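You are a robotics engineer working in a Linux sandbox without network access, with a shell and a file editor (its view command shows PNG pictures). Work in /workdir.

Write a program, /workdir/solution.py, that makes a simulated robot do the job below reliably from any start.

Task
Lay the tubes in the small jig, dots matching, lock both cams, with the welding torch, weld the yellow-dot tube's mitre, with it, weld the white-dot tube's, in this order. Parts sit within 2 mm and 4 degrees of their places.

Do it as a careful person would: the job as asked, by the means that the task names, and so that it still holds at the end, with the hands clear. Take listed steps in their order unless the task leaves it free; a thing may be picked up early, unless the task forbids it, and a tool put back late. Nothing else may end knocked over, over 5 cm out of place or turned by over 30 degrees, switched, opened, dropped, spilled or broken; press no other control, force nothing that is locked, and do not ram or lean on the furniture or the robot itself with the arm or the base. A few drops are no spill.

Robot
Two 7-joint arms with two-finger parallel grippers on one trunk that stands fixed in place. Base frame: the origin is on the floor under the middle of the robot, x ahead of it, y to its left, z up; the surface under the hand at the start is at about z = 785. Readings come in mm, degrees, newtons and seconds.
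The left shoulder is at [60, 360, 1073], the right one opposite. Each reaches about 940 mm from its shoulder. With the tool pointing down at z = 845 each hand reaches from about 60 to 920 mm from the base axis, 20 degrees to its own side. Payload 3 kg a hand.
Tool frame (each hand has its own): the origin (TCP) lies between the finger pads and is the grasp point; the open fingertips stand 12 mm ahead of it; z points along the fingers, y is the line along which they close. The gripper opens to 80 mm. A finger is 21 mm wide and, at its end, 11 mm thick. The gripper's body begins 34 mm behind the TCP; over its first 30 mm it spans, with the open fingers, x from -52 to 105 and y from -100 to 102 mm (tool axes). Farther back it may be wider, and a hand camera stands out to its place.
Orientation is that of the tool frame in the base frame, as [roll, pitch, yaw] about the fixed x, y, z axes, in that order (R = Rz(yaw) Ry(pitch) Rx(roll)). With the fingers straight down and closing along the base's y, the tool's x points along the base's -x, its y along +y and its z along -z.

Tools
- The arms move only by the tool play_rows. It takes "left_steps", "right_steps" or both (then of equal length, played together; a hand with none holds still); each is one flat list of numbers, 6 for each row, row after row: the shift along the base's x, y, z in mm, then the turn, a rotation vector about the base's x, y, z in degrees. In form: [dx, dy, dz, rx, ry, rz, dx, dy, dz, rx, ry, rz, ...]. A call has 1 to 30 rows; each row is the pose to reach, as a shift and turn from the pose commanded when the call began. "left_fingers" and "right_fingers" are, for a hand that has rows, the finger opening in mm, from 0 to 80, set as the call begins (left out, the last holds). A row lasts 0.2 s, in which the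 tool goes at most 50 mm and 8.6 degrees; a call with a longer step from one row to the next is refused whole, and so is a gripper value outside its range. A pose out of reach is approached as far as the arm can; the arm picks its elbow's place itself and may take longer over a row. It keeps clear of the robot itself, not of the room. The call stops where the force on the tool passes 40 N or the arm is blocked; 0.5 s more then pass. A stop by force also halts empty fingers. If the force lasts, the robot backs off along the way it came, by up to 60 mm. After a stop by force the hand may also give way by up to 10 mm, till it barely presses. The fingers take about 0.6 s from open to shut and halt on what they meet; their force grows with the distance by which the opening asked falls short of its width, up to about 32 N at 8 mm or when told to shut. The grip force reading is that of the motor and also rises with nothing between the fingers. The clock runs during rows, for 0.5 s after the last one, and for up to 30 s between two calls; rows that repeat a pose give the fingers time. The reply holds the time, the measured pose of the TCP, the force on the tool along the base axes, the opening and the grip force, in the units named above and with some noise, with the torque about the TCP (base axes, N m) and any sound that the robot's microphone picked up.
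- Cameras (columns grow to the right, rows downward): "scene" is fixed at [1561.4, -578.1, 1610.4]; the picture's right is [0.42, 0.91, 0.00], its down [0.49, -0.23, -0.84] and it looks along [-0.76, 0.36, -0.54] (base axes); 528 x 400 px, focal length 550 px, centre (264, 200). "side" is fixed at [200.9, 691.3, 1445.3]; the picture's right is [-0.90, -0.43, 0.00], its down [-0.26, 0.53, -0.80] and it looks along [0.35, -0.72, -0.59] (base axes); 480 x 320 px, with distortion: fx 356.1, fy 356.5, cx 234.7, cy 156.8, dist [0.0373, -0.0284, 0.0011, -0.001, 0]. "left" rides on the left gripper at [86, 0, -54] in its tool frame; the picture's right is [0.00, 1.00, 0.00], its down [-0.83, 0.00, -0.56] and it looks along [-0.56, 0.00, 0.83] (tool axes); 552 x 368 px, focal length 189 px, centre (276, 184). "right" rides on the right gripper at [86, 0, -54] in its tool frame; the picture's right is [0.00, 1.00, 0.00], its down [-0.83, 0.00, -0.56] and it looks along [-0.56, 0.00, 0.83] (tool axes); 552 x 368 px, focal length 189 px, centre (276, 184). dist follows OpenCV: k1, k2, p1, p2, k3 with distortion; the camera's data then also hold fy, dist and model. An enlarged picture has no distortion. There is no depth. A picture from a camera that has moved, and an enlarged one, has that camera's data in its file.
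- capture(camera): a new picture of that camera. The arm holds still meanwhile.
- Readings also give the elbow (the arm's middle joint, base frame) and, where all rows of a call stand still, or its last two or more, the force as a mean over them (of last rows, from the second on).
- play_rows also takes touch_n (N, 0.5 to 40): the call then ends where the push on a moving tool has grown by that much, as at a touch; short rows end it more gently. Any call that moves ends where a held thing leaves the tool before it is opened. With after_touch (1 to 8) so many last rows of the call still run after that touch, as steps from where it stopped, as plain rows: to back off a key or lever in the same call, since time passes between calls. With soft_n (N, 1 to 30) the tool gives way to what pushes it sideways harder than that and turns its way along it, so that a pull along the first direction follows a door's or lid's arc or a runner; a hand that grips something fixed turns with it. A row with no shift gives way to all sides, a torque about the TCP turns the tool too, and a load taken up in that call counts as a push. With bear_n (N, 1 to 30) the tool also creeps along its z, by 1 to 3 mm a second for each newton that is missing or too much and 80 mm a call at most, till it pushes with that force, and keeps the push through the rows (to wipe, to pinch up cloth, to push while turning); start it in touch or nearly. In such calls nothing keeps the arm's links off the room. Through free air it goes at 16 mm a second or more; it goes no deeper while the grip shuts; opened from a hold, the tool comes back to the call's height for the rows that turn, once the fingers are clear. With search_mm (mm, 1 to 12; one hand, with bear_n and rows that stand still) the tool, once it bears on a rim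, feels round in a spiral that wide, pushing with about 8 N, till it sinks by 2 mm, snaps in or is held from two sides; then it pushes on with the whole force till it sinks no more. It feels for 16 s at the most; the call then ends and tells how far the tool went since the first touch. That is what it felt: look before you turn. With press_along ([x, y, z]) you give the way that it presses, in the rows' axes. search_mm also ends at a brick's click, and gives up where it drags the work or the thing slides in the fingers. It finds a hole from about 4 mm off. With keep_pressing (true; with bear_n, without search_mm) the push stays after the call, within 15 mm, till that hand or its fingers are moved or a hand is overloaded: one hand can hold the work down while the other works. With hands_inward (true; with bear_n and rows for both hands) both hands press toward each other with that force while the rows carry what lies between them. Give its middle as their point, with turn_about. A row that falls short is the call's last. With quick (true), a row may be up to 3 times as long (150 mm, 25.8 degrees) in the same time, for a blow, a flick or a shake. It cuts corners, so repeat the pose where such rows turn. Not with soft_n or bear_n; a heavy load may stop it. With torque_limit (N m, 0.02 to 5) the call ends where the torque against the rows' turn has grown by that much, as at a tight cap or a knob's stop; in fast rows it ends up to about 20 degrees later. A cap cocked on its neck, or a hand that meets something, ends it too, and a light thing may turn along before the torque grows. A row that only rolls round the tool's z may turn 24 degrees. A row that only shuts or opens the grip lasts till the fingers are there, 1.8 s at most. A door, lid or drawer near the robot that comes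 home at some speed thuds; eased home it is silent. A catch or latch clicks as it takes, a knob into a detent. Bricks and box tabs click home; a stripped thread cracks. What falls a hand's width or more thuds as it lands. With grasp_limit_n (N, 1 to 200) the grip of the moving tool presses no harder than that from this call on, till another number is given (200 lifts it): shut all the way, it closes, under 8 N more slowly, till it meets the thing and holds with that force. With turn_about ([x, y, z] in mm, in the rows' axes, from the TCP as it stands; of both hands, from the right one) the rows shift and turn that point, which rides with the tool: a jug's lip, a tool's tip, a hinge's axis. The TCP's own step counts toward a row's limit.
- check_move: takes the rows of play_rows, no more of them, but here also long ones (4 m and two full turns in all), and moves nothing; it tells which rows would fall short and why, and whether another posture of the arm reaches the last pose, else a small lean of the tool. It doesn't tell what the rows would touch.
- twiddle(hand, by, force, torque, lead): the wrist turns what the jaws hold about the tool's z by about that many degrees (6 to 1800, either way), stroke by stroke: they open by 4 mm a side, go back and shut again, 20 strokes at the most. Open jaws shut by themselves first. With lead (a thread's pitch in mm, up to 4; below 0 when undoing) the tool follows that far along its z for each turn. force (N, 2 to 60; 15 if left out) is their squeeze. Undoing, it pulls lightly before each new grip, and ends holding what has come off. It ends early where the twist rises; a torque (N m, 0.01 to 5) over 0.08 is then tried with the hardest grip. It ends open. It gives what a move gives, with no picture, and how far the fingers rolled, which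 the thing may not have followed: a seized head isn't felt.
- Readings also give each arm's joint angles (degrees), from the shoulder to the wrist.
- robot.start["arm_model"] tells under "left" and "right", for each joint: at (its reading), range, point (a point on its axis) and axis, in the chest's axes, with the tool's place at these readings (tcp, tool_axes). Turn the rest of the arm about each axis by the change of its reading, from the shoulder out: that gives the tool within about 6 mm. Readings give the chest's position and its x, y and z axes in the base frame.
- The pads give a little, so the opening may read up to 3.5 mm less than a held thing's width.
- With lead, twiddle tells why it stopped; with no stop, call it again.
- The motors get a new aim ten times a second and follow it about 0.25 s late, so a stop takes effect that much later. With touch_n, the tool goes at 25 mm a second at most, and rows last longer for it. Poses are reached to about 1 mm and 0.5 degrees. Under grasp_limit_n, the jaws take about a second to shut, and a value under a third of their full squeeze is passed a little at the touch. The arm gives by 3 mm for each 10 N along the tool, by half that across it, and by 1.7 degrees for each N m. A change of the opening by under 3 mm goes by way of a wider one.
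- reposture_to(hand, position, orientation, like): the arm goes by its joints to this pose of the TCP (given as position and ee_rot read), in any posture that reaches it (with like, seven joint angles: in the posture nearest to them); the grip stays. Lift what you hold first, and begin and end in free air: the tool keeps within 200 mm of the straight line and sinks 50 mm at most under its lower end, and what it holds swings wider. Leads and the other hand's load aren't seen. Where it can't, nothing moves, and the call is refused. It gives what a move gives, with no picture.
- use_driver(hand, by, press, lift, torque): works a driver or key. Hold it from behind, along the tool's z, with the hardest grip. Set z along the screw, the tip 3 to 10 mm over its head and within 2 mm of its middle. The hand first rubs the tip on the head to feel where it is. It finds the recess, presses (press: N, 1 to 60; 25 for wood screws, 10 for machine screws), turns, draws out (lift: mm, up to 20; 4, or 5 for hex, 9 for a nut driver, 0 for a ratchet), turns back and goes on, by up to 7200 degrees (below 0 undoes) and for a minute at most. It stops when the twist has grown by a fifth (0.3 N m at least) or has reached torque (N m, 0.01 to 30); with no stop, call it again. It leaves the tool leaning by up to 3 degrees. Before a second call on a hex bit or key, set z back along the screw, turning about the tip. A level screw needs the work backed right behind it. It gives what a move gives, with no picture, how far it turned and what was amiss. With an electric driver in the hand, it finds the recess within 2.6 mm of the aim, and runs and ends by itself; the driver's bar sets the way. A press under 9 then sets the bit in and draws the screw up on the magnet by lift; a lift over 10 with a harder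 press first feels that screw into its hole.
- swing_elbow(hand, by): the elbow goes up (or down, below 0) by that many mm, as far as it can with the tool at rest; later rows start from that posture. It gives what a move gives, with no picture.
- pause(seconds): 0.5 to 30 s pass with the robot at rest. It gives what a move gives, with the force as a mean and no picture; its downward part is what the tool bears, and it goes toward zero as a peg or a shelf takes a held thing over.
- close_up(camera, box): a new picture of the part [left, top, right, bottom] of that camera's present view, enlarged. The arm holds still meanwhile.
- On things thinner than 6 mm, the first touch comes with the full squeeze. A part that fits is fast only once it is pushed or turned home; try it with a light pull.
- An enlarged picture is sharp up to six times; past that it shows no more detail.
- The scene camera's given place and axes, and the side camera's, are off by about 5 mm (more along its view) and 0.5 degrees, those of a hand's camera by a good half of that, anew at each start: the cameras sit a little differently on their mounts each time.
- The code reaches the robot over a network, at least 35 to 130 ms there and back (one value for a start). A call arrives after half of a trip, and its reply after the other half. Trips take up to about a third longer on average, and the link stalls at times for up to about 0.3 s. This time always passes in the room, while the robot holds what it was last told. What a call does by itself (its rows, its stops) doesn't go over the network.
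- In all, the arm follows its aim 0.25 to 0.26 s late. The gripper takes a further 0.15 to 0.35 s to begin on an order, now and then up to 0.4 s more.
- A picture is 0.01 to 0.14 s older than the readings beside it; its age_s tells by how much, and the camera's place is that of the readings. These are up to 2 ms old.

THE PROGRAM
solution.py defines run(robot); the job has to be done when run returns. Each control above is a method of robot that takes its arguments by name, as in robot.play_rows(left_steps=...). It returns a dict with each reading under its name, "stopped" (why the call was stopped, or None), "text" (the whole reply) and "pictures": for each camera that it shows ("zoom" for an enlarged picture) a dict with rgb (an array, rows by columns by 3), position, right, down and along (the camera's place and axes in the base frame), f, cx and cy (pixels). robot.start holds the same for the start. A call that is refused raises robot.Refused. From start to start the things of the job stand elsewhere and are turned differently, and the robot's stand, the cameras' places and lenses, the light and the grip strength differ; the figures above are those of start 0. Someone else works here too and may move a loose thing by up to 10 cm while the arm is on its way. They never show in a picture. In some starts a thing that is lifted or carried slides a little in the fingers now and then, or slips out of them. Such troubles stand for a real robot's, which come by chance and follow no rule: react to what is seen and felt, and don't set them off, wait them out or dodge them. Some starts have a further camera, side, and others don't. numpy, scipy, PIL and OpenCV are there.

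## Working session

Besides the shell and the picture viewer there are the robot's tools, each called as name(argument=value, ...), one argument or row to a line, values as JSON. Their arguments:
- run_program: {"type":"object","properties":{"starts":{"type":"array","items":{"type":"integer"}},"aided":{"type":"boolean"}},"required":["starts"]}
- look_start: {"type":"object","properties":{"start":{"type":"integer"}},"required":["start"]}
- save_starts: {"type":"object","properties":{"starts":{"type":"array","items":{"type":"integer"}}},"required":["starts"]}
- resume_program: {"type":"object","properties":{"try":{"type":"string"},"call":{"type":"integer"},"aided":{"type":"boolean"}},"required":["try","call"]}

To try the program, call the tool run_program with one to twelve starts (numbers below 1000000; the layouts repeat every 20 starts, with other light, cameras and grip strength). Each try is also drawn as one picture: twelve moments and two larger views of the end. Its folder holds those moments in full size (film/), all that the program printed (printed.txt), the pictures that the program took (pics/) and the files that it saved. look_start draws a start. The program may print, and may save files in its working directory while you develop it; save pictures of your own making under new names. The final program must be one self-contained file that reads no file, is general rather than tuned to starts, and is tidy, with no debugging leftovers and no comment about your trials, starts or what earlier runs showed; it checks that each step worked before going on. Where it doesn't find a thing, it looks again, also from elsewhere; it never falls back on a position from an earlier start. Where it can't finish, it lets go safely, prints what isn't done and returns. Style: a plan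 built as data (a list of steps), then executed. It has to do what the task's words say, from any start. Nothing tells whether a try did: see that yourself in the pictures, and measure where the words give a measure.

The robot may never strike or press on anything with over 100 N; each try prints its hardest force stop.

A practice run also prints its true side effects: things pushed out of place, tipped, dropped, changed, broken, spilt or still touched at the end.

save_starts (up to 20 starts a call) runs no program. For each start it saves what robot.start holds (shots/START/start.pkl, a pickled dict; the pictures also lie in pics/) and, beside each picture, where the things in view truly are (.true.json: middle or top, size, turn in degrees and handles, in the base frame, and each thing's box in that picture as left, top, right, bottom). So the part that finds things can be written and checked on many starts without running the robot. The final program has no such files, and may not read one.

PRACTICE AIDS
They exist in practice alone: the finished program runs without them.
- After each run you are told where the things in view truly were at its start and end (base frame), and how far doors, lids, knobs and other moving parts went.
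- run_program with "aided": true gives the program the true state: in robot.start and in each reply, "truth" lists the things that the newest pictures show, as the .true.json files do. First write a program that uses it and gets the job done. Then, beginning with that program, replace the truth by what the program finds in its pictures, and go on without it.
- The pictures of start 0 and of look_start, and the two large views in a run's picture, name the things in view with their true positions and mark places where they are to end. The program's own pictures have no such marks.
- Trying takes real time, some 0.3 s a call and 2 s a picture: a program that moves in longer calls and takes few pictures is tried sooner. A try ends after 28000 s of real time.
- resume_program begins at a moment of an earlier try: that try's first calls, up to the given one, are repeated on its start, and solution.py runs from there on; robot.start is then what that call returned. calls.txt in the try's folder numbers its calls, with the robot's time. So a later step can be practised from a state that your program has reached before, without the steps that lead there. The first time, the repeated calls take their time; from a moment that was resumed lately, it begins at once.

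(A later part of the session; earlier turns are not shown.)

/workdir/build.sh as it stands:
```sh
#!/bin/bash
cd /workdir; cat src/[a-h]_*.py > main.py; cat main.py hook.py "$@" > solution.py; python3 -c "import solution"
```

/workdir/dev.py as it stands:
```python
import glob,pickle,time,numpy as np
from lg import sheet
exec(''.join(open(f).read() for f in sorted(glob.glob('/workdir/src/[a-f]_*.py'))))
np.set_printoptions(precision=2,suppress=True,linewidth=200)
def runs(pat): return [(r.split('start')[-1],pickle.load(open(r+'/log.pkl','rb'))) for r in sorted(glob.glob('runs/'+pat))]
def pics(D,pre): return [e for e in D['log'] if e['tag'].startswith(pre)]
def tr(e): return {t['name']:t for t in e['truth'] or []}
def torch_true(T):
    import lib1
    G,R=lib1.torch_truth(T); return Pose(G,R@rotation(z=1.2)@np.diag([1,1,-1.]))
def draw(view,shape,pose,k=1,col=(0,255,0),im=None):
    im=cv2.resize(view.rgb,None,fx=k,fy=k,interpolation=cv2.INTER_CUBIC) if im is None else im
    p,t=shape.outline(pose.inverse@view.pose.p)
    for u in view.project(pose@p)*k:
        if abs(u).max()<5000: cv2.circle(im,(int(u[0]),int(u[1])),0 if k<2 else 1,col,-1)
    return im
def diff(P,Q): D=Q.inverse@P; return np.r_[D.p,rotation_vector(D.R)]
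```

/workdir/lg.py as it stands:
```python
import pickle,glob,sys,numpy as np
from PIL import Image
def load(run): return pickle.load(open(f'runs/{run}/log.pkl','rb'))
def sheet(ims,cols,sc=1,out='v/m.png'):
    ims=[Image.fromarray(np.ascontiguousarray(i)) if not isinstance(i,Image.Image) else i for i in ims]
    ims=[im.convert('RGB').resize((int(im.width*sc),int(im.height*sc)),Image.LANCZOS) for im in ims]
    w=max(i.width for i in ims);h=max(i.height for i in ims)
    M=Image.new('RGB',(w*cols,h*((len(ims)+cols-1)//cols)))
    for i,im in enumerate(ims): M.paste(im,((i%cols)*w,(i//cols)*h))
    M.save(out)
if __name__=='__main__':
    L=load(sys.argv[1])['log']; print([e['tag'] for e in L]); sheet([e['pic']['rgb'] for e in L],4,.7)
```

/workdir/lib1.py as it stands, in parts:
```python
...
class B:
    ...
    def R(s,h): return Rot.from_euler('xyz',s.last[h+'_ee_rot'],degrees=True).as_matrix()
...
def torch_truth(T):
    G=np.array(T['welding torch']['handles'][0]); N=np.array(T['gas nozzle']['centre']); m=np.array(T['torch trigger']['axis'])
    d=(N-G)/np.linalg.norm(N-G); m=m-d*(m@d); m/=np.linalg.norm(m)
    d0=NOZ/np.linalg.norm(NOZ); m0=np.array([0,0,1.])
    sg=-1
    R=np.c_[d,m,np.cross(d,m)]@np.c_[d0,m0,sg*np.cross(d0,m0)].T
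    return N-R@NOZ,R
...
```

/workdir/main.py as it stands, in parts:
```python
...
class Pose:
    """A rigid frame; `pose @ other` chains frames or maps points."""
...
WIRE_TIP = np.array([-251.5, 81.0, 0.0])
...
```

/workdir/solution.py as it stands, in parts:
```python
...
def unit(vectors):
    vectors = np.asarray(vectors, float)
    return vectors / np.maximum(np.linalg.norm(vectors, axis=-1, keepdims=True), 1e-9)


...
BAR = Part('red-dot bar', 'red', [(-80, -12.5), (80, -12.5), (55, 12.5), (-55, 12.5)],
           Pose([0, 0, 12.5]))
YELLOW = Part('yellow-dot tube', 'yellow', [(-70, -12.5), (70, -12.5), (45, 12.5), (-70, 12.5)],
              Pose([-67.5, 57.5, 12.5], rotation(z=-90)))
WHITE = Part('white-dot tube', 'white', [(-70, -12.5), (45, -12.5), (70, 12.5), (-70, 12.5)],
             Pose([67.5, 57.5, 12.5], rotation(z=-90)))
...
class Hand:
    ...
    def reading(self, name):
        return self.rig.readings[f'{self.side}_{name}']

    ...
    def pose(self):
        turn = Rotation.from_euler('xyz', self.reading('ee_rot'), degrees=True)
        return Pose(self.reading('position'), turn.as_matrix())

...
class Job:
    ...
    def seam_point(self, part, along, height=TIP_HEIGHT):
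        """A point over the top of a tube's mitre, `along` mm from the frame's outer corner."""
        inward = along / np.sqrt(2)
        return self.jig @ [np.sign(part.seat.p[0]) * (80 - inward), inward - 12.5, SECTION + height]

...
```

View /workdir/v/m.png

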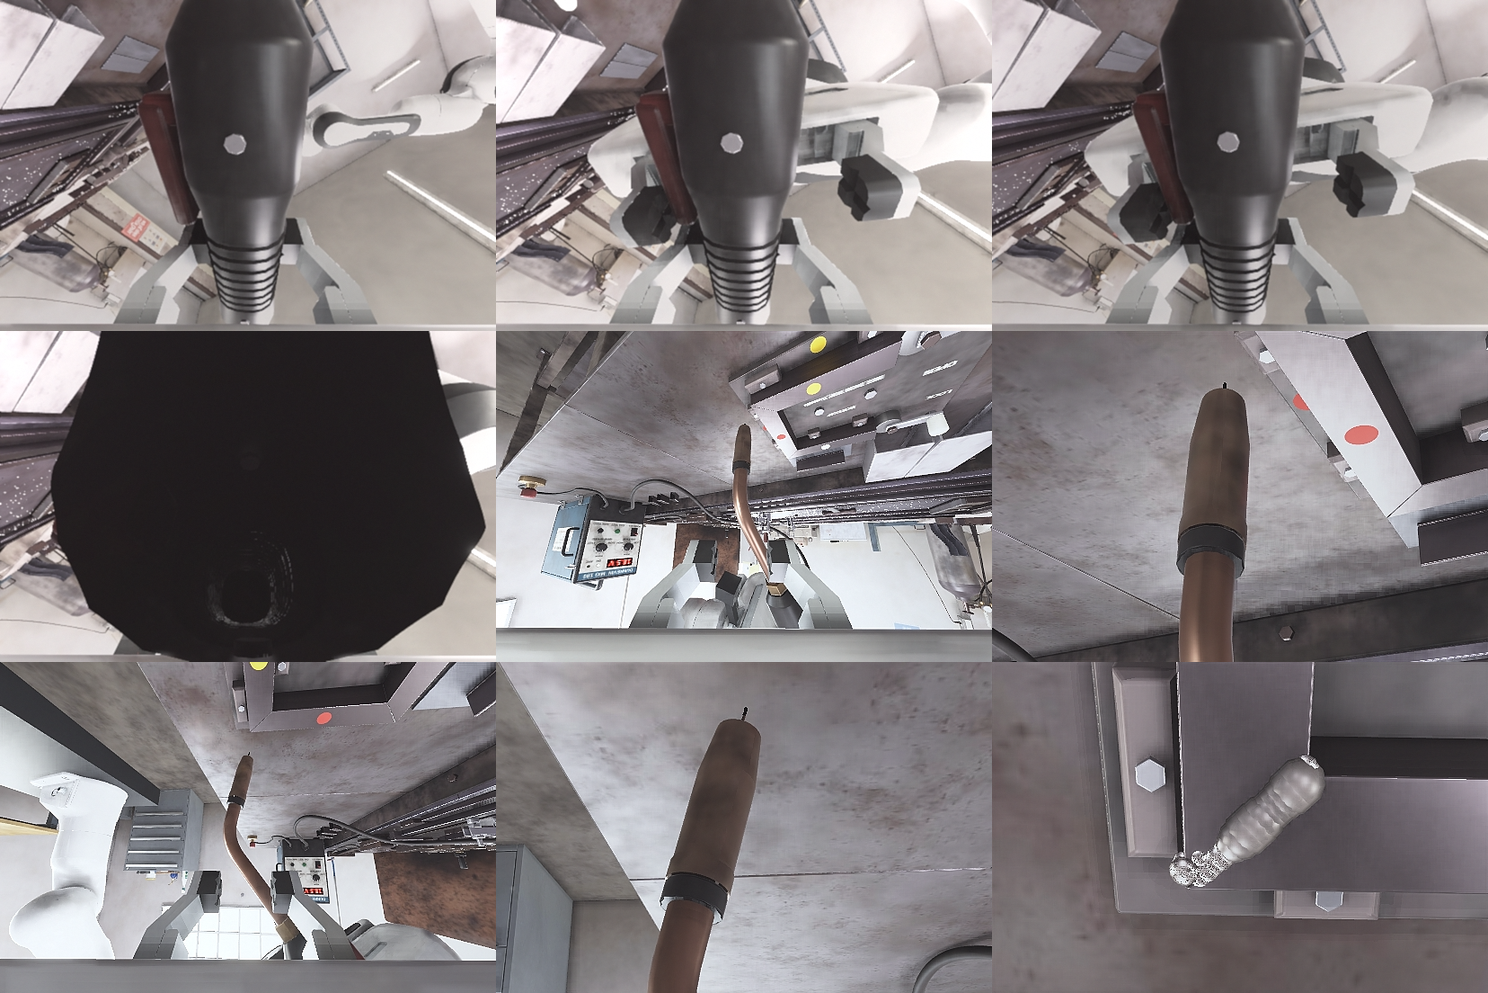

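```bash
cd /workdir && ls runs runs/016_start20 runs/015_start5 && cat e4.py && cat > t10.py <<'E'
from dev import *
D=pickle.load(open('runs/022_start5/log.pkl','rb'))
L=D['log']
from PIL import Image
ims=[L[i]['pic']['rgb'] for i in (47,48)]+[Image.open(f'runs/{r}/top_{c}.png').resize((552,368)) for r in('015_start5','016_start20') for c in 'yw']
sheet(ims,3,.9)
for k in L[47]['truth']: print({a:b for a,b in k.items() if a not in('box',)})
E
python3 t10.py
```

```text
runs:
002_start0
003_start0
004_start1
004_start4
006_start0
007_start0
008_start0
009_start0
010_start0
011_start2
011_start20
011_start5
012_start20
012_start5
013_start5
014_start5
015_start5
016_start20
017_start1
017_start4
018_start1
018_start4
019_start1
019_start4
019_start9
020_start3
020_start4
021_start10
021_start11
021_start12
021_start13
021_start14
021_start21
021_start22
021_start23
021_start24
021_start27
021_start28
021_start29
022_start5

runs/015_start5:
calls.txt
film
film.png
pics
printed.txt
solution.py
thumb_white.pkl
thumb_white.png
thumb_yellow.pkl
thumb_yellow.png
tmp.pkl
tmp.png
top_w.pkl
top_w.png
top_y.pkl
top_y.png

runs/016_start20:
calls.txt
film
film.png
pics
printed.txt
r0_white.pkl
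r0_white.png
r0_yellow.pkl
r0_yellow.png
r1_white.pkl
r1_white.png
r1_yellow.pkl
r1_yellow.png
r2_white.pkl
r2_white.png
r2_yellow.pkl
r2_yellow.png
solution.py
tmp.pkl
tmp.png
top_w.pkl
top_w.png
top_y.pkl
top_y.png
def tt(b,tag):
    T=b.snap('right','tmp')
    G,R=torch_truth(T)
    Rh=b.R('right'); loc=Rh.T@R
    print(tag,'tip',G+R@TIP,'tip in hand',Rh.T@(G+R@TIP-b.p('right')),'t in hand',loc[:,1],'F',b.F('right'),'M tool',Rh.T@b.M('right'),'FL',b.F('left'))
    return G,R
def zoom(b,h,X,name,half=46):
    R=b.R(h); c=b.p(h)+R@[86,0,-54]; d=X-c
    al=R@[-0.559,0,0.829]; dn=R@[-0.829,0,-0.559]; rt=R[:,1]
    u=276+189.3*d@rt/(d@al); v=184+189.3*d@dn/(d@al)
    return b.snap(h,name,[int(u-half),int(v-half*2/3),int(u+half),int(v+half*2/3)])
def run(robot):
    b=B(robot); h='right'
    T=b.snap('right','tmp')
    c=(np.array(T['white cam lever']['pivot'])+T['yellow cam lever']['pivot'])/2
    O=np.array([round(c[0]/5)*5,c[1]-147.5,795])
    G,RT=torch_truth(T); print(G,RT)
    a=RT[:,0]; yaw=np.degrees(np.arctan2(a[1],a[0])); R0=Rz(yaw)@DOWN
    g=G+8*a; g[2]=802
    b.go(h,g+[0,0,100],R0,fing=60); b.go(h,g,R0,v=15,hold=1)
    b.go(h,fing=0,hold=4); tt(b,'gripped')
    b.go(h,g+[0,0,150],v=25); G,RT=tt(b,'lifted')
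    def aim(tip,Rw,G,RT,**kw):
        D=Rw@RT.T
        return b.go(h,tip+D@(b.p(h)-G-RT@TIP),D@b.R(h),**kw)
    Rw=torch_R(10,12)
    b.go(h,g+[0,0,300],Rw@RT.T@R0,v=20,w=5); G,RT=tt(b,'turned'); print(b.q(h))
    def thumb():
        Rr=b.R(h); k=np.radians(10)
        x=Rr@[np.cos(k),-np.sin(k),0]; z=-Rr[:,2]; RL=np.c_[x,np.cross(z,x),z]
        return b.p(h)+Rr@[22,-30,2]+RL@[8,-35+3,0],RL
    for th in (25,0,12):
        aim(O+[0,0,70],torch_R(10,th),G,RT,v=20,w=4); G,RT=tt(b,'theta %d'%th); print(b.last['right_finger_gap'],b.last['right_grip_force'])
    for name,sx in [('yellow',-1),('white',1)]:
        A=O+[80*sx,-12.5,25+5]; E=O+[55*sx,12.5,25+5]; u=(E-A)/np.linalg.norm(E-A); n=np.cross([0,0,1],u)
        aim(A+[0,0,30],Rw,G,RT,v=20,w=4); G,RT=tt(b,'over')
        aim(A+1.2*u,RT,G,RT,v=8,hold=1); G,RT=tt(b,'at'); print('want',A,b.q(h)); b.snap(h,'r0_'+name)
        tiph=b.R(h).T@(G+RT@TIP-b.p(h))
        pl,RL=thumb()
        b.go('left',pl-RL[:,2]*150,RL,fing=70); print('left',b.q('left'))
        b.go('left',pl-RL[:,2]*50,RL); b.go('left',pl,RL,v=10,hold=1); b.go('left',pl-RL[:,1]*5.5,RL,v=3,hold=1); print('left',b.q('left'),RL.T@(b.p('left')-pl))
        G,RT=tt(b,'ready'); b.snap(h,'r1_'+name); print('by hand',b.p(h)+b.R(h)@tiph-A)
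        tiph=b.R(h).T@(G+RT@TIP-b.p(h))
        for s0,s1,w0,w1 in [(1.2,17.7,1,0),(17.7,34.2,0,1)]:
            if s0<5:
                e=A+u*s0+[0.5,0,0]-(b.p(h)+b.R(h)@tiph); print('corr',e)
                rows=[float(x) for x in np.r_[e,0,0,0]]*2; b.play(left_steps=rows,right_steps=rows); print('by hand',b.p(h)+b.R(h)@tiph-A-u*s0)
            N=int(round((s1-s0)/1.0)); ss=np.r_[[0]*(1+w0),np.arange(1,N+1)*(s1-s0)/N,[s1-s0]*(1+w1)]
            pl,RL=thumb(); x0=-RL[:,1]@(b.p('left')-pl); print('x0',x0)
            xs=np.r_[[10.2-x0]*(len(ss)-1),4.5-x0]
            b.play(left_steps=[float(x) for a,w in zip(ss,xs) for x in np.r_[u*a-RL[:,1]*w,0,0,0]],right_steps=[float(x) for a in ss for x in np.r_[u*a,0,0,0]])
            print('by hand',b.p(h)+b.R(h)@tiph-A-u*s1)
            G,RT=tt(b,'after'); print('want',A+s1*u)
        b.snap(h,'r2_'+name)
        b.go('left',b.p('left')+RL[:,1]*6,v=6); b.go('left',b.p('left')-RL[:,2]*150,v=20)
        b.go(h,b.p(h)+[0,0,30],v=10); G,RT=tt(b,'up')
    b.go('left',[500,300,1050],DOWN,fing=80)
    b.go(h,g+[0,0,300],v=20); b.go(h,g+[0,0,150],R0,v=20,w=5); b.go(h,g+[0,0,30],R0,v=20); tt(b,'back'); b.go(h,g,R0,v=5,touch_n=8)
    b.go(h,fing=60,hold=2); b.go(h,g+[0,0,150]); tt(b,'left it')
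    for name,sx in [('y',-1),('w',1)]:
        X=O+[67.5*sx,0,25]
        look(b,h,X,150,0,10); zoom(b,h,X,'top_'+name)
{'name': 'mitred bar', 'centre': [615.0, -88.0, 807.0], 'size': [25.0, 160.0, 25.0], 'yaw': -90.0, 'tilt': 0, 'foot_top_z': [795.0, 820.0]}
{'name': 'yellow-dot tube', 'centre': [548.0, -30.0, 807.0], 'size': [140.0, 25.0, 25.0], 'yaw': -90.0, 'tilt': 0, 'foot_top_z': [795.0, 820.0]}
{'name': 'white-dot tube', 'centre': [683.0, -30.0, 807.0], 'size': [140.0, 25.0, 25.0], 'yaw': -90.0, 'tilt': 0, 'foot_top_z': [795.0, 820.0]}
{'name': 'welding torch', 'centre': [642.0, -149.0, 1060.0], 'size': [247.0, 37.0, 299.0], 'yaw': 21.0, 'tilt': 155, 'foot_top_z': [904.0, 1216.0], 'handles': [[652.0, -115.0, 1123.0]]}
{'name': 'torch trigger', 'centre': [646.0, -138.0, 1079.0], 'handles': [[658.0, -131.0, 1085.0]], 'moves': 'turns', 'axis': [0.29, -0.86, 0.41], 'pivot': [631.0, -148.0, 1068.0], 'now': -0.0, 'shut_open': [0.0, 8.0]}
{'name': 'gas nozzle', 'centre': [566.0, -233.0, 936.0], 'size': [19.0, 19.0, 53.0], 'yaw': 21.0, 'tilt': 155, 'foot_top_z': [907.0, 965.0]}
{'name': 'yellow cam lever', 'centre': [547.0, 72.0, 811.0], 'handles': [[547.0, 105.0, 830.0]], 'moves': 'turns', 'axis': [0.0, 0.0, -1.0], 'pivot': [548.0, 60.0, 796.0], 'now': -0.0, 'shut_open': [0.0, 90.0]}
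{'name': 'white cam lever', 'centre': [682.0, 72.0, 811.0], 'handles': [[682.0, 105.0, 830.0]], 'moves': 'turns', 'axis': [0.0, 0.0, 1.0], 'pivot': [682.0, 60.0, 796.0], 'now': 0.2, 'shut_open': [0.0, 90.0]}
{'name': 'fillet base plate', 'centre': [770.0, -50.0, 787.0], 'size': [130.0, 80.0, 4.0], 'yaw': -90.0, 'tilt': 0, 'foot_top_z': [785.0, 789.0]}
{'name': 'angle bracket', 'centre': [787.0, -50.0, 804.0], 'size': [100.0, 30.0, 30.0], 'yaw': -90.0, 'tilt': 0, 'foot_top_z': [789.0, 819.0]}
{'name': 'channel offcut', 'centre': [810.0, 79.0, 810.0], 'size': [74.0, 170.0, 50.0], 'yaw': -90.0, 'tilt': 0, 'foot_top_z': [785.0, 835.0]}
{'name': 'torch cable', 'centre': [897.0, -347.0, 968.0], 'corners': [[1072.0, -96.0, 1076.0], [717.0, -55.0, 1202.0], [775.0, -872.0, 840.0], [775.0, -872.0, 840.0]], 'top_z': 1240.0}
{'name': 'channel offcut', 'centre': [810.0, 156.0, 810.0], 'size': [74.0, 170.0, 50.0], 'yaw': -92.0, 'tilt': 0, 'foot_top_z': [785.0, 835.0]}
{'name': 'near frame rail', 'centre': [946.0, -8.0, 869.0], 'size': [860.0, 20.0, 15.0], 'yaw': -90.0, 'tilt': 0, 'foot_top_z': [862.0, 877.0]}
{'name': 'near clamp arm', 'centre': [969.0, -281.0, 900.0], 'moves': 'turns', 'axis': [0.0, 1.0, 0.0], 'pivot': [1023.0, -281.0, 902.0], 'now': 1.3, 'shut_open': [0.0, 85.0]}
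{'name': 'near clamp handle', 'centre': [1001.0, -281.0, 950.0], 'handles': [[1001.0, -281.0, 965.0]], 'moves': 'turns', 'axis': [0.0, 1.0, 0.0], 'pivot': [1001.0, -281.0, 890.0], 'now': -0.0, 'shut_open': [0.0, 60.0]}
```

View /workdir/v/m.png

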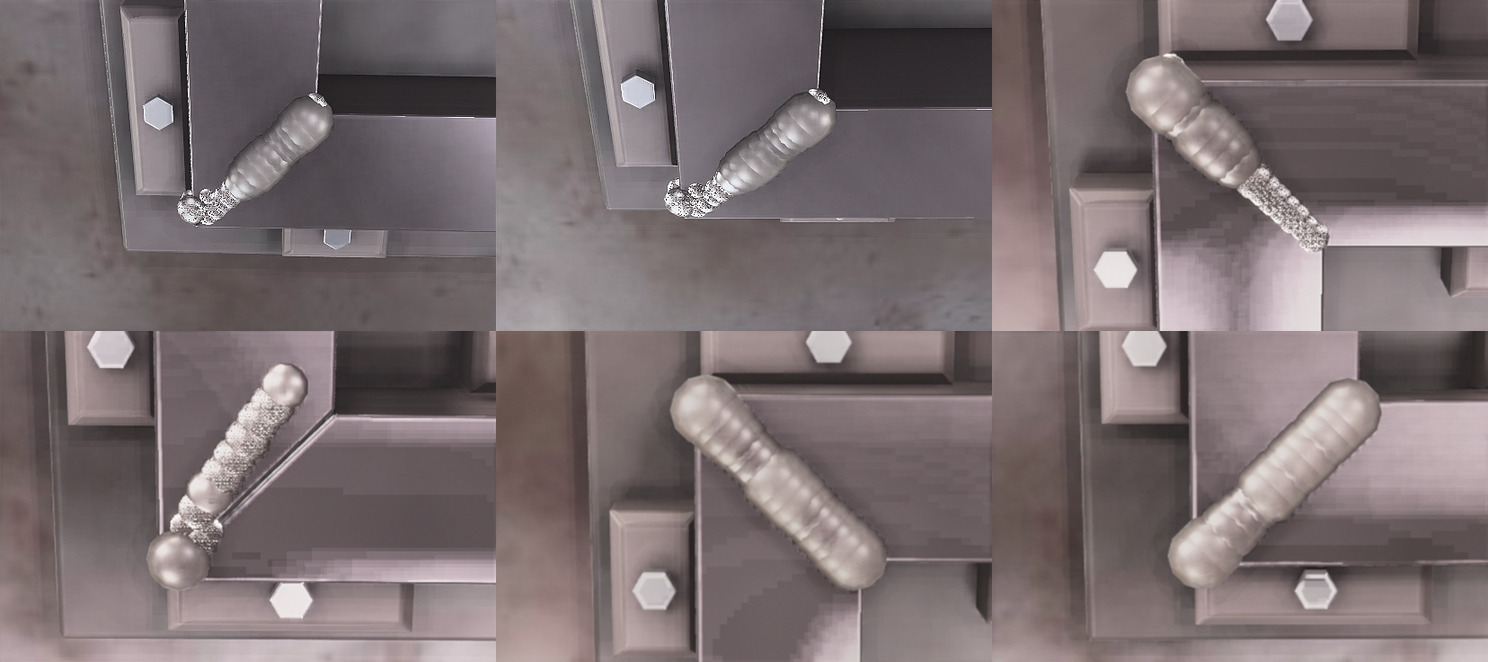

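```bash
cd /workdir && for d in runs/021_start* runs/019* runs/020*; do echo $d $(stat -c '%y' $d/solution.py | cut -c12-19) $(stat -c '%y' $d/film.png | cut -c12-19) $(tail -1 $d/calls.txt | cut -c1-60); done; ls -la --time-style=full-iso runs/022_start5/pics | awk '{print $7,$9}' | sed -n '4,200p' | grep png | awk 'NR%4==0' | cut -c1-8,19-; head -30 runs/022_start5/calls.txt | cut -c1-150
```

```text
runs/021_start10 12:34:31 00:00:00 46 61.6 s play_rows
runs/021_start11 12:33:38 00:00:00 46 59.4 s play_rows
runs/021_start12 12:32:51 00:00:00 46 58.4 s play_rows
runs/021_start13 12:34:29 00:00:00 46 56.0 s play_rows
runs/021_start14 12:33:36 00:00:00 46 58.9 s play_rows
runs/021_start21 12:32:50 00:00:00 46 55.9 s play_rows
runs/021_start22 12:34:33 00:00:00 46 64.1 s play_rows
runs/021_start23 12:32:51 00:00:00 46 59.8 s play_rows
runs/021_start24 12:33:36 00:00:00 46 59.3 s play_rows
runs/021_start27 12:33:35 00:00:00 47 69.7 s play_rows
runs/021_start28 12:34:33 00:00:00 46 57.0 s play_rows
runs/021_start29 12:32:51 00:00:00 46 57.2 s play_rows
runs/019_start1 12:11:59 00:00:00 68 72.0 s capture
runs/019_start4 12:12:00 00:00:00 44 49.4 s capture
runs/019_start9 12:12:01 00:00:00 68 70.0 s capture
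runs/020_start3 12:28:04 00:00:00 52 63.3 s capture
runs/020_start4 12:28:03 00:00:00 52 56.9 s capture
00:00:00 000_side.png
00:00:00 017_right.png
00:00:00 034_left.png
00:00:00 053_left.png
00:00:00 092_left.png
00:00:00 107_left.png
00:00:00 122_left.png
00:00:00 152_left.png
00:00:00 182_left.png
00:00:00 204_right.png
00:00:00 222_right.png
00:00:00 233_zoom.png
00:00:00 256_zoom.png
00:00:00 268_right.png
00:00:00 282_left.png
00:00:00 299_right.png
1 2.0 s play_rows
2 4.0 s play_rows
3 5.1 s pause
4 5.2 s close_up
5 7.8 s play_rows
6 8.9 s pause
7 8.9 s capture
8 12.4 s play_rows
9 13.4 s pause
10 13.5 s capture
11 17.4 s play_rows
12 21.2 s play_rows
13 22.3 s pause
14 22.4 s capture
15 30.6 s play_rows
16 34.8 s play_rows
17 35.9 s pause
18 36.0 s capture
19 40.0 s play_rows
20 41.1 s pause
21 41.2 s capture
22 45.0 s play_rows
23 46.0 s pause
24 46.1 s capture
25 50.0 s play_rows
26 51.0 s pause
27 51.1 s capture
28 56.1 s play_rows
29 57.2 s pause
30 57.3 s close_up
```

View /workdir/runs/022_start5/film.png

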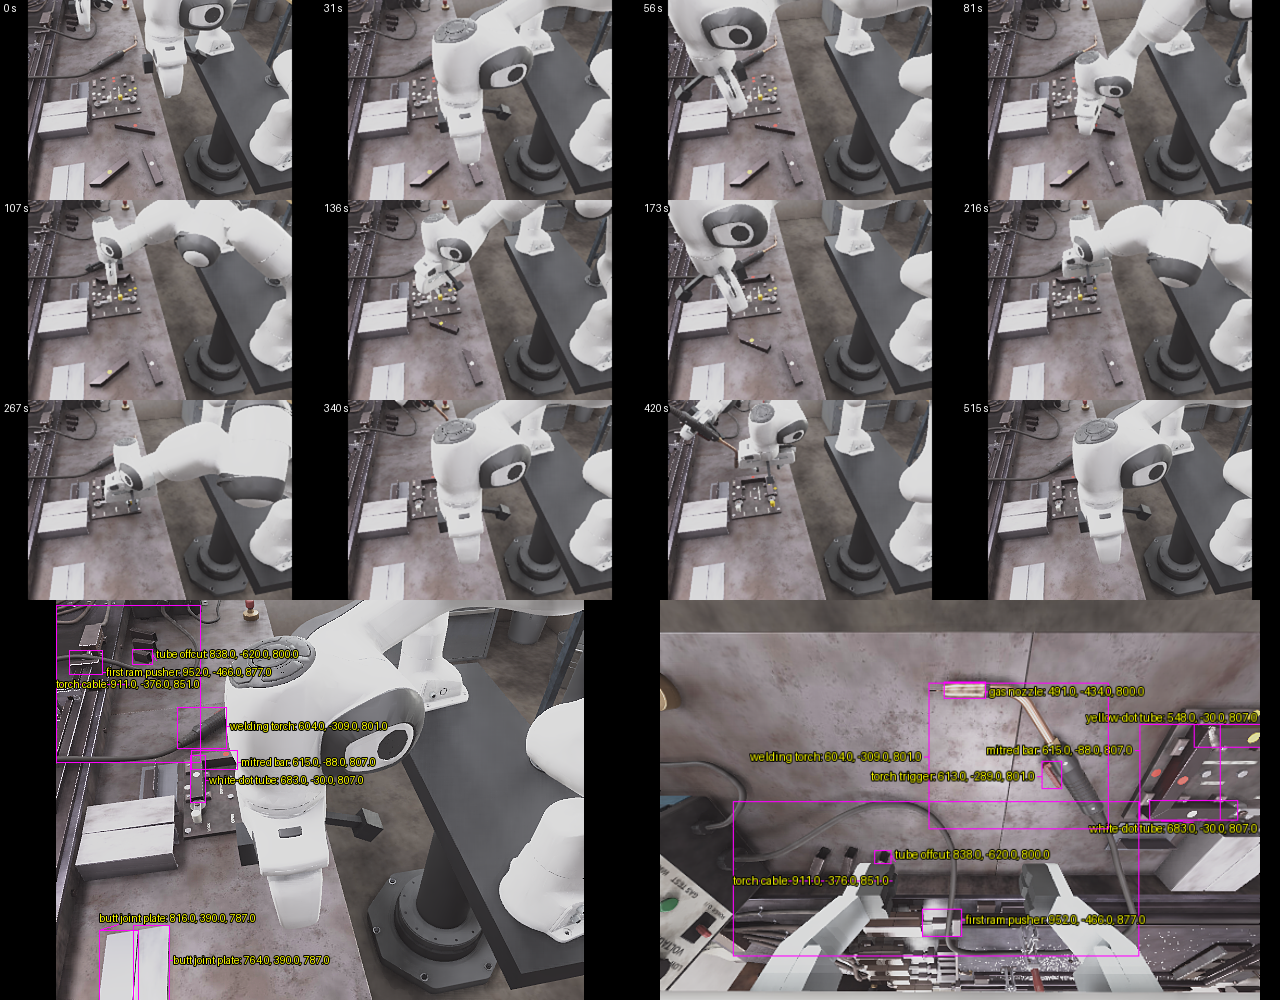

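```bash
cd /workdir && cat runs/016_start20/printed.txt | cut -c1-200 | sed -n 5,60p
```

```text
lifted tip [ 472.88 -554.82  916.83] tip in hand [256.35 -80.49  34.89] t in hand [-0.02 -1.    0.03] F [-0.5  0.  -6.5] M tool [-0.11  0.08 -0.02] FL [-0.6  0.8  0.6]
turned tip [ 524.93 -410.01  861.19] tip in hand [258.15 -76.1  -32.46] t in hand [ 0.   -1.    0.02] F [ 0.   0.2 -6.3] M tool [-0.01  0.07  0.34] FL [ 0.4  0.2 -0.4]
[-19.8  23.3   1.7 101.1  65.5 110.9 -90.5]
theta 25 tip [ 615.55 -138.38  865.46] tip in hand [257.95 -75.63 -33.76] t in hand [ 0.   -1.    0.02] F [ 0.4 -0.5 -7.2] M tool [ 0.07 -0.05  0.46] FL [-0.2 -0.4  0.1]
34.4 22.5
theta 0 tip [ 618.42 -137.08  862.  ] tip in hand [258.26 -75.15 -33.43] t in hand [ 0.   -1.    0.02] F [-0.2 -0.3 -6.1] M tool [0.07 0.03 0.2 ] FL [ 0.3 -0.7 -0.8]
34.4 22.1
theta 12 tip [ 612.14 -139.46  865.79] tip in hand [257.98 -76.11 -33.73] t in hand [ 0.   -1.    0.02] F [-0.8 -0.7 -5.6] M tool [0.07 0.02 0.36] FL [-0.1 -0.8  0. ]
34.4 22.1
over tip [ 534.79 -148.62  854.93] tip in hand [257.78 -75.17 -33.28] t in hand [ 0.01 -1.    0.02] F [ 0.5 -0.1 -6. ] M tool [0.05 0.   0.42] FL [0.5 0.2 0.2]
at tip [ 535.82 -149.92  825.93] tip in hand [258.01 -75.37 -33.59] t in hand [ 0.   -1.    0.01] F [-0.1 -0.5 -6.5] M tool [0.06 0.05 0.33] FL [0.6 0.3 0. ]
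want [ 535. -150.  825.] [ -8.6  22.6  11.2 112.7  89.   92.3 -97. ]
left [  55.    18.2  -41.   121.3  108.4   80.9 -106.4]
left [  60.2   29.2  -33.1  106.6  120.2   70.6 -103. ] [ 0.19 -5.2  -0.87]
ready tip [ 534.81 -149.82  825.93] tip in hand [257.84 -75.15 -32.92] t in hand [ 0.   -1.    0.02] F [-2.4  0.1 -7.2] M tool [0.09 0.01 0.41] FL [ 2.3  0.8 -0.3]
by hand [-0.08 -0.47  0.6 ]
corr [ 1.54  0.67 -0.93]
by hand [0.19 0.32 0.7 ]
x0 4.637395527036371
   ! 151.9 ['heard: click']
by hand [1.   1.21 0.96]
after tip [ 548.9  -136.99  824.94] tip in hand [258.38 -75.99 -33.75] t in hand [ 0.   -1.    0.01] F [-1.3 -1.3 -4.7] M tool [0.1  0.01 0.4 ] FL [ 0.7  0.6 -1.5]
want [ 547.52 -137.48  825.  ]
x0 4.816958643727479
   ! 156.6 ['heard: click']
by hand [0.69 1.37 0.43]
after tip [ 560.84 -125.01  824.93] tip in hand [257.62 -76.15 -33.58] t in hand [ 0.   -1.    0.01] F [-1.3 -1.5 -4. ] M tool [0.16 0.05 0.37] FL [ 1.8  0.9 -1.2]
want [ 559.18 -125.82  825.  ]
up tip [ 560.96 -125.    854.96] tip in hand [257.65 -75.87 -33.83] t in hand [ 0.   -1.    0.01] F [ 0.9 -0.1 -6.4] M tool [ 0.07 -0.04  0.42] FL [0.5 1.1 0.1]
over tip [ 695.74 -149.32  855.93] tip in hand [257.32 -75.84 -33.38] t in hand [ 0.   -1.    0.02] F [-0.7  0.2 -6.7] M tool [0.1  0.   0.31] FL [-2.3 -0.1 -0.6]
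at tip [ 694.74 -148.43  824.93] tip in hand [257.59 -75.68 -33.73] t in hand [ 0.   -1.    0.02] F [ 0.5  0.5 -5.9] M tool [0.02 0.   0.28] FL [ 0.1 -0.3  0.2]
want [ 695. -150.  825.] [ -5.8  51.4  11.4  67.8  85.6  91.7 -80.1]
left [ 40.5  43.4 -37.7  86.8 114.2  86.9 -91.8]
left [ 44.5  54.8 -32.3  66.7 120.   72.  -85.6] [-0.08 -5.04  0.36]
ready tip [ 693.76 -149.41  824.93] tip in hand [257.36 -75.97 -33.34] t in hand [-0.   -1.    0.02] F [-2.3 -1.2 -5.6] M tool [0.1  0.01 0.32] FL [ 2.3  0.7 -0.6]
by hand [-1.57  0.17 -0.11]
corr [0.89 0.26 0.07]
by hand [ 0.98  0.26 -0.06]
x0 5.313231017696467
   ! 177.1 ['heard: click']
by hand [ 1.04  0.2  -0.56]
after tip [ 683.76 -137.41  823.93] tip in hand [257.62 -76.44 -33.53] t in hand [-0.   -1.    0.01] F [-1.6 -1.  -4.2] M tool [ 0.09 -0.    0.32] FL [ 0.3  0.1 -1.4]
want [ 682.48 -137.48  825.  ]
x0 5.122249333800028
   ! 181.9 ['heard: click']
by hand [ 1.21  0.63 -0.96]
after tip [ 671.76 -125.41  823.93] tip in hand [257.61 -75.79 -33.54] t in hand [-0.   -1.    0.01] F [-1.8 -1.1 -6. ] M tool [ 0.11 -0.01  0.32] FL [ 1.6  0.5 -1.9]
want [ 670.82 -125.82  825.  ]
up tip [ 671.56 -125.44  853.88] tip in hand [258.   -75.35 -34.44] t in hand [ 0.01 -1.    0.02] F [-0.1 -0.3 -7.1] M tool [ 0.08 -0.05  0.35] FL [ 0.7  0.  -0.2]
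back tip [ 474.87 -553.86  793.23] tip in hand [255.11 -82.83  40.12] t in hand [-0.03 -1.   -0.  ] F [-1.   1.2 -5.3] M tool [-0.02 -0.03 -0.11] FL [0.8 0.4 0.5]
   ! 202.4 ["stopped in row 7 (right hand): the force on the tool changed by as much as was asked; the commanded pose now lies on the row's line, as far along as the tool got"]
left it tip [ 485.8  -563.8   801.31] tip in hand [250.95 -96.29 152.49] t in hand [-0.09 -1.    0.02] F [-0.5 -0.7 -1.3] M tool [-0.02 -0.01  0.01] FL [-0.4 -0.1  0.2]
```

```bash
cd /workdir && sed -n 1,30p runs/015_start5/printed.txt | cut -c1-170; sed -n '/def run/,$p' runs/015_start5/solution.py | sed -n '20,60p'
```

```text
[ 622.5  -247.61  803.99] [[ 0.78  0.62  0.04]
 [ 0.62 -0.78 -0.06]
 [ 0.   -0.07  1.  ]]
gripped tip [ 473.22 -464.98  798.26] tip in hand [259.54 -77.47   1.54] t in hand [-0.   -1.    0.06] F [0.8 0.9 0.4] M tool [-0.03 -0.01 -0.01] FL [-0.4  0.6  0. ]
lifted tip [ 477.77 -464.86  928.77] tip in hand [256.93 -79.83  23.06] t in hand [-0.02 -1.    0.06] F [-0.1  0.  -6.1] M tool [-0.1   0.1   0.02] FL [ 0.7 -1.1  0.1]
turned tip [ 529.47 -270.76  851.82] tip in hand [258.55 -78.51  15.2 ] t in hand [-0.01 -1.    0.06] F [ 0.4 -0.2 -6.1] M tool [0.01 0.06 0.3 ] FL [ 1.   0.3 -0.3]
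[-18.1  20.    9.5 107.1  71.5  99.  -89.5]
over tip [534.79 -99.7  854.93] tip in hand [258.53 -78.52  14.03] t in hand [-0.01 -1.    0.05] F [ 0.4 -0.3 -6.9] M tool [ 0.03 -0.14  0.42] FL [ 0.3  0.9 -0.8]
at tip [535.75 -99.52 825.93] tip in hand [258.08 -78.62  14.86] t in hand [-0.01 -1.    0.06] F [-0.5 -0.6 -6.7] M tool [ 0.04 -0.15  0.4 ] FL [-0.2 -0.4  0.6]
want [ 535. -100.  825.] [ -7.6  23.3  17.2 107.8  81.   84.  -91.3]
left [ 126.8  -40.6 -107.1  127.6   90.1   49.3 -122.8]
left [ 151.8  -49.3 -111.2  110.    98.2   36.4 -127.2] [-0.55  0.51  0.2 ]
ready tip [535.81 -98.51 824.94] tip in hand [258.62 -78.68  15.26] t in hand [-0.01 -1.    0.06] F [ 0.8 -1.  -7.4] M tool [ 0.01 -0.1   0.41] FL [ 0.6  0.3 -0.2]
   ! 152.2 ['heard: click']
after tip [559.91 -74.59 824.96] tip in hand [257.55 -79.04  15.21] t in hand [-0.02 -1.    0.05] F [ 0.6 -0.6 -6. ] M tool [ 0.06 -0.1   0.38] FL [ 1.  -0.4  0.1]
want [558.76 -76.24 825.  ]
up tip [559.79 -74.62 854.93] tip in hand [258.13 -78.3   15.73] t in hand [-0.01 -1.    0.05] F [-0.6 -2.  -6.8] M tool [-0.   -0.15  0.41] FL [1.  0.3 0.2]
over tip [694.74 -98.32 854.93] tip in hand [258.44 -78.17  16.4 ] t in hand [-0.01 -1.    0.05] F [ 0.1 -1.  -6.9] M tool [ 0.04 -0.14  0.38] FL [0.2 0.7 0.1]
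at tip [694.74 -99.32 824.93] tip in hand [258.14 -78.51  17.45] t in hand [-0.02 -1.    0.06] F [ 0.4 -0.1 -7. ] M tool [ 0.05 -0.09  0.31] FL [-0.5 -0.6  0.2]
want [ 695. -100.  825.] [ -3.2  54.5  15.9  59.   73.   87.  -73.2]
left [ 147.9  -53.7 -122.6   94.9   73.7   50.  -105.1]
left [ 163.6  -72.1 -109.5   76.2   54.5   31.4  -95.6] [-0.23  0.12 -0.36]
ready tip [694.79 -99.48 824.94] tip in hand [258.2  -78.6   17.38] t in hand [-0.02 -1.    0.05] F [-1.9  1.4 -6.8] M tool [ 0.05 -0.06  0.34] FL [-0.7  0.1  0. ]
   ! 172.2 ['heard: click']
after tip [665.66 -80.54 824.9 ] tip in hand [258.14 -78.13  17.12] t in hand [-0.01 -1.    0.05] F [ 0.3  0.1 -6.4] M tool [ 0.04 -0.11  0.34] FL [ 0.7  0.4 -0.2]
want [665.51 -80.41 825.  ]
up tip [664.66 -79.43 855.91] tip in hand [258.3  -77.93  18.42] t in hand [-0.01 -1.    0.05] F [ 0.   0.1 -6. ] M tool [ 0.04 -0.15  0.36] FL [ 0.1 -0.4 -0.2]
air tip [ 614.6  -130.44  974.89] tip in hand [257.58 -78.74  17.4 ] t in hand [-0.01 -1.    0.05] F [ 0.9 -1.1 -7.7] M tool [-0.03 -0.17  0.47] FL [ 0.   0.2 -0.2]
2 1.4 trig -0.0 FL [-0.07 -0.06  0.11] tip by hand [0.15 0.23 0.11] true [0.06 1.12 0.02]
4 3.8 trig 0.6 FL [ 0.4   2.13 -0.41] tip by hand [ 0.  -0.2  0.2] true [-1.06  1.11 -0.01]
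        return b.p(h)+Rr@[22,-30,2]+RL@[8,-35+3,0],RL
    for name,sx in [('yellow',-1),('white',1)]:
        A=O+[80*sx,-12.5,25+5]; E=O+[55*sx,12.5,25+5]; u=(E-A)/np.linalg.norm(E-A); n=np.cross([0,0,1],u)
        aim(A+[0,0,30],Rw,G,RT,v=20,w=4); G,RT=tt(b,'over')
        aim(A+0.7*u,RT,G,RT,v=8,hold=1); G,RT=tt(b,'at'); print('want',A,b.q(h))
        pl,RL=thumb()
        b.go('left',pl-RL[:,2]*150,RL,fing=70); print('left',b.q('left'))
        b.go('left',pl-RL[:,2]*50,RL); b.go('left',pl,RL,v=10,hold=1); print('left',b.q('left'),RL.T@(b.p('left')-pl))
        G,RT=tt(b,'ready'); b.snap('left','thumb_'+name)
        tiph=b.R(h).T@(G+RT@TIP-b.p(h))
        if name=='yellow':
            v=np.r_[[3]*6,[4]*5,[5]*4,[6]*4,[7.5]*3,[9]*3,[11]*3]; d=[u*x for x in np.cumsum(v*0.2)]
        else: d=[u*34*(i+1)/28+n*7*(i+1)/28 for i in range(28)]
        d=[np.zeros(3)]+d+[d[-1]]
        e=pl-b.p('left')
        push=[e-RL[:,1]*10.5]*29+[e]
        b.play(left_steps=[float(x) for v,w in zip(d,push) for x in np.r_[v+w,0,0,0]],right_steps=[float(x) for v in d for x in np.r_[v,0,0,0]])
        G,RT=tt(b,'after'); print('want',A+0.7*u+d[-1])
        b.go('left',b.p('left')-RL[:,2]*150,v=20)
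        b.go(h,b.p(h)+[0,0,30],v=10); G,RT=tt(b,'up')
    b.go(h,b.p(h)+[-50,-50,120],v=20); G,RT=tt(b,'air'); tiph=b.R(h).T@(G+RT@TIP-b.p(h)); t0=G+RT@TIP
    pl,RL=thumb()
    b.go('left',pl-RL[:,2]*150,RL,fing=70); b.go('left',pl-RL[:,2]*50,RL); b.go('left',pl,RL,v=10,hold=1)
    for x in [2,4,5,6,7,8,9,10,11,12,13,11,9,8,7,6,5,0]:
        b.go('left',pl-RL[:,1]*x,RL,hold=3); T=b.snap('right','tmp')
        print(x,round(-RL[:,1]@(b.p('left')-pl),1),'trig',T['torch trigger']['now'],'FL',RL.T@b.F('left'),'tip by hand',b.p(h)+b.R(h)@tiph-t0,'true',(lambda G,RT:G+RT@TIP-t0)(*torch_truth(T)))
    b.go('left',b.p('left')-RL[:,2]*150,v=20)
    b.go('left',[500,300,1050],DOWN,fing=80)
    b.go(h,g+[0,0,300],v=20); b.go(h,g+[0,0,150],R0,v=20,w=5); b.go(h,g+[0,0,30],R0,v=20); tt(b,'back'); b.go(h,g,R0,v=5,touch_n=8)
    b.go(h,fing=60,hold=2); b.go(h,g+[0,0,150]); tt(b,'left it')
    for name,sx in [('y',-1),('w',1)]:
        X=O+[67.5*sx,0,25]
        look(b,h,X,150,0,15); zoom(b,h,X,'top_'+name)
```

```bash
cd /workdir && cat > t10.py <<'E'
from dev import *
import lib1
D=pickle.load(open('runs/022_start5/log.pkl','rb'))
L=D['log']
A=np.array([535,-100,820.]); u=np.array([1,1,0])/2**.5; n=np.array([-1,1,0])/2**.5
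for i in (44,45,46):
    e=L[i]; T=tr(e); t=torch_true(T); G,R=lib1.torch_truth(T)
    est=Pose(*e['right'])@Pose(*e['held'])@WIRE_TIP
    for p in (t@WIRE_TIP,G+R@lib1.TIP,est): print(i,(p-A)@u,(p-A)@n,(p-A)[2])
    print(T['torch trigger']['now'])
print(lib1.TIP,lib1.NOZ)
from PIL import Image
im=L[47]['pic']['rgb']
sheet([im[150:290,170:380], L[48]['pic']['rgb'][150:290,170:380]],2,3.5)
E
python3 t10.py; sed -n 200,214p runs/022_start5/calls.txt
```

```text
44 2.8048479655679737 3.5690087777999273 4.130045784541721
44 3.5954028364693476 3.022227687949568 5.083437861716334
44 0.8986419928774648 3.0748802207787267 5.234482233079348
1.8
45 20.060025655387175 0.5087932155327543 3.213373523765199
45 20.842943584961017 -0.030375616474207716 4.177344219941915
45 17.36817907998724 0.40244536926745755 4.960925527899462
2.9
46 36.23204482324858 1.3023006081327626 3.1837750108730916
46 37.01730904512405 0.7601774749834709 4.14417369230182
46 34.055899115989796 -0.16324005568180985 5.0609255278993714
2.2
[-251.8   75.9    0. ] [-231.3   50.     0. ]
200 374.6 s play_rows
201 377.6 s play_rows
202 378.6 s play_rows
203 379.5 s play_rows
204 380.9 s play_rows
205 382.0 s pause
206 382.1 s capture
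207 386.5 s play_rows
208 387.6 s pause
209 387.7 s capture
210 392.1 s play_rows
211 393.2 s pause
212 393.3 s capture
213 396.3 s play_rows
214 398.7 s play_rows
```

View /workdir/v/m.png

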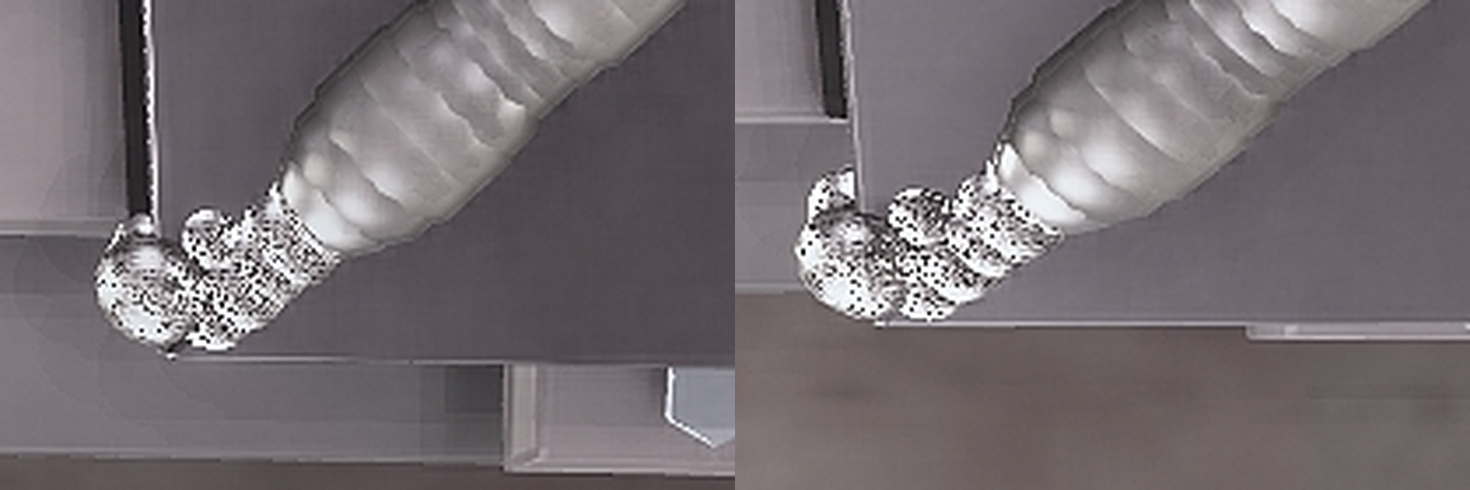

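```bash
cd /workdir && cat > res.py <<'E'
#!/usr/bin/env python3
"""res.py RUN CALL extra.py : build solution.py that restores the job's state at that call and runs dev(job)"""
import sys,pickle,subprocess,numpy as np
run,call,extra=sys.argv[1],int(sys.argv[2]),sys.argv[3]
D=pickle.load(open(f'/workdir/runs/{run}/log.pkl','rb'))
if 'states' in D:
    st=[s for n,s in D['states'] if n<=call][-1]
else:
    L=[e for e in D['log'] if e['n']<=call+2]
    st=dict(jig=L[-1]['jig'],torch_in_hand=L[-1]['held'],mounts={e['hand']:e['mount'] for e in L},torch_rest=(np.array([621.9,-248.5,803.5]),np.array([[.795,.606,0],[.606,-.795,0],[0,0,-1.]])))
open('/tmp/res_extra.py','w').write(f'''
_STATE=_pk.loads({pickle.dumps(st,0)!r})
def _resume(robot):
    job=Job(robot); robot.n={call}
    for k,v in _STATE.items():
        if k=='mounts':
            for h,m in v.items(): getattr(job,h).mount=m
        else: setattr(job,k,_thaw(v))
    dev(job)
_run=_resume
'''+open(extra).read())
subprocess.run(['/workdir/build.sh','/tmp/res_extra.py'])
E
chmod +x res.py
cat >> hook.py <<'E'
def _thaw(v):
    if isinstance(v,tuple) and len(v)==2 and getattr(v[1],'shape',0)==(3,3): return Pose(*v)
    if isinstance(v,dict): return {{p.colour:p for p in (BAR,YELLOW,WHITE)}.get(k,k):_thaw(x) for k,x in v.items()}
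    return v
E
cat > x1.py <<'E'
def dev(job):
    rig,right,left=job.rig,job.right,job.left
    A=job.seam_point(YELLOW,0); u=unit(job.seam_point(YELLOW,10)-A); n=np.cross([0,0,1],u)
    def show(tag):
        p=right.pose@job.torch_in_hand@WIRE_TIP-A
        print(tag,round(rig.readings['clock'],1),np.array([p@u,p@n,p[2]]),'tcp',right.pose.p,np.array(right.reading('joint angles')))
    def step(d,k=1,hold=0):
        rows=[float(x) for i in list(range(1,k+1))+[k]*hold for x in np.r_[np.array(d)*i/k,0,0,0]]
        rig.readings=rig.robot.play_rows(left_steps=rows,right_steps=rows)
    def pause(s): rig.readings=rig.robot.pause(seconds=s)
    show('start')
    for s in (.5,.5,1,2): pause(s); show('pause')
    for i in range(8): step(4*u,4); show('fwd')
    for s in (.5,1): pause(s); show('pause')
    step(-40*u,5); show('back')
    step(8*u,8); show('lead')
    pause(1); show('pause')
    step(16*u,16); show('fwd'); step(16*u,16); show('fwd')
    step(-40*u,5); show('back')
    step(8*u,8); show('lead')
    for k in (1,1,1,-1,-1,-1): step(k*n,1,1); show('side %d'%k)
E
./res.py 022_start5 204 x1.py
```

```text
(no output)
```

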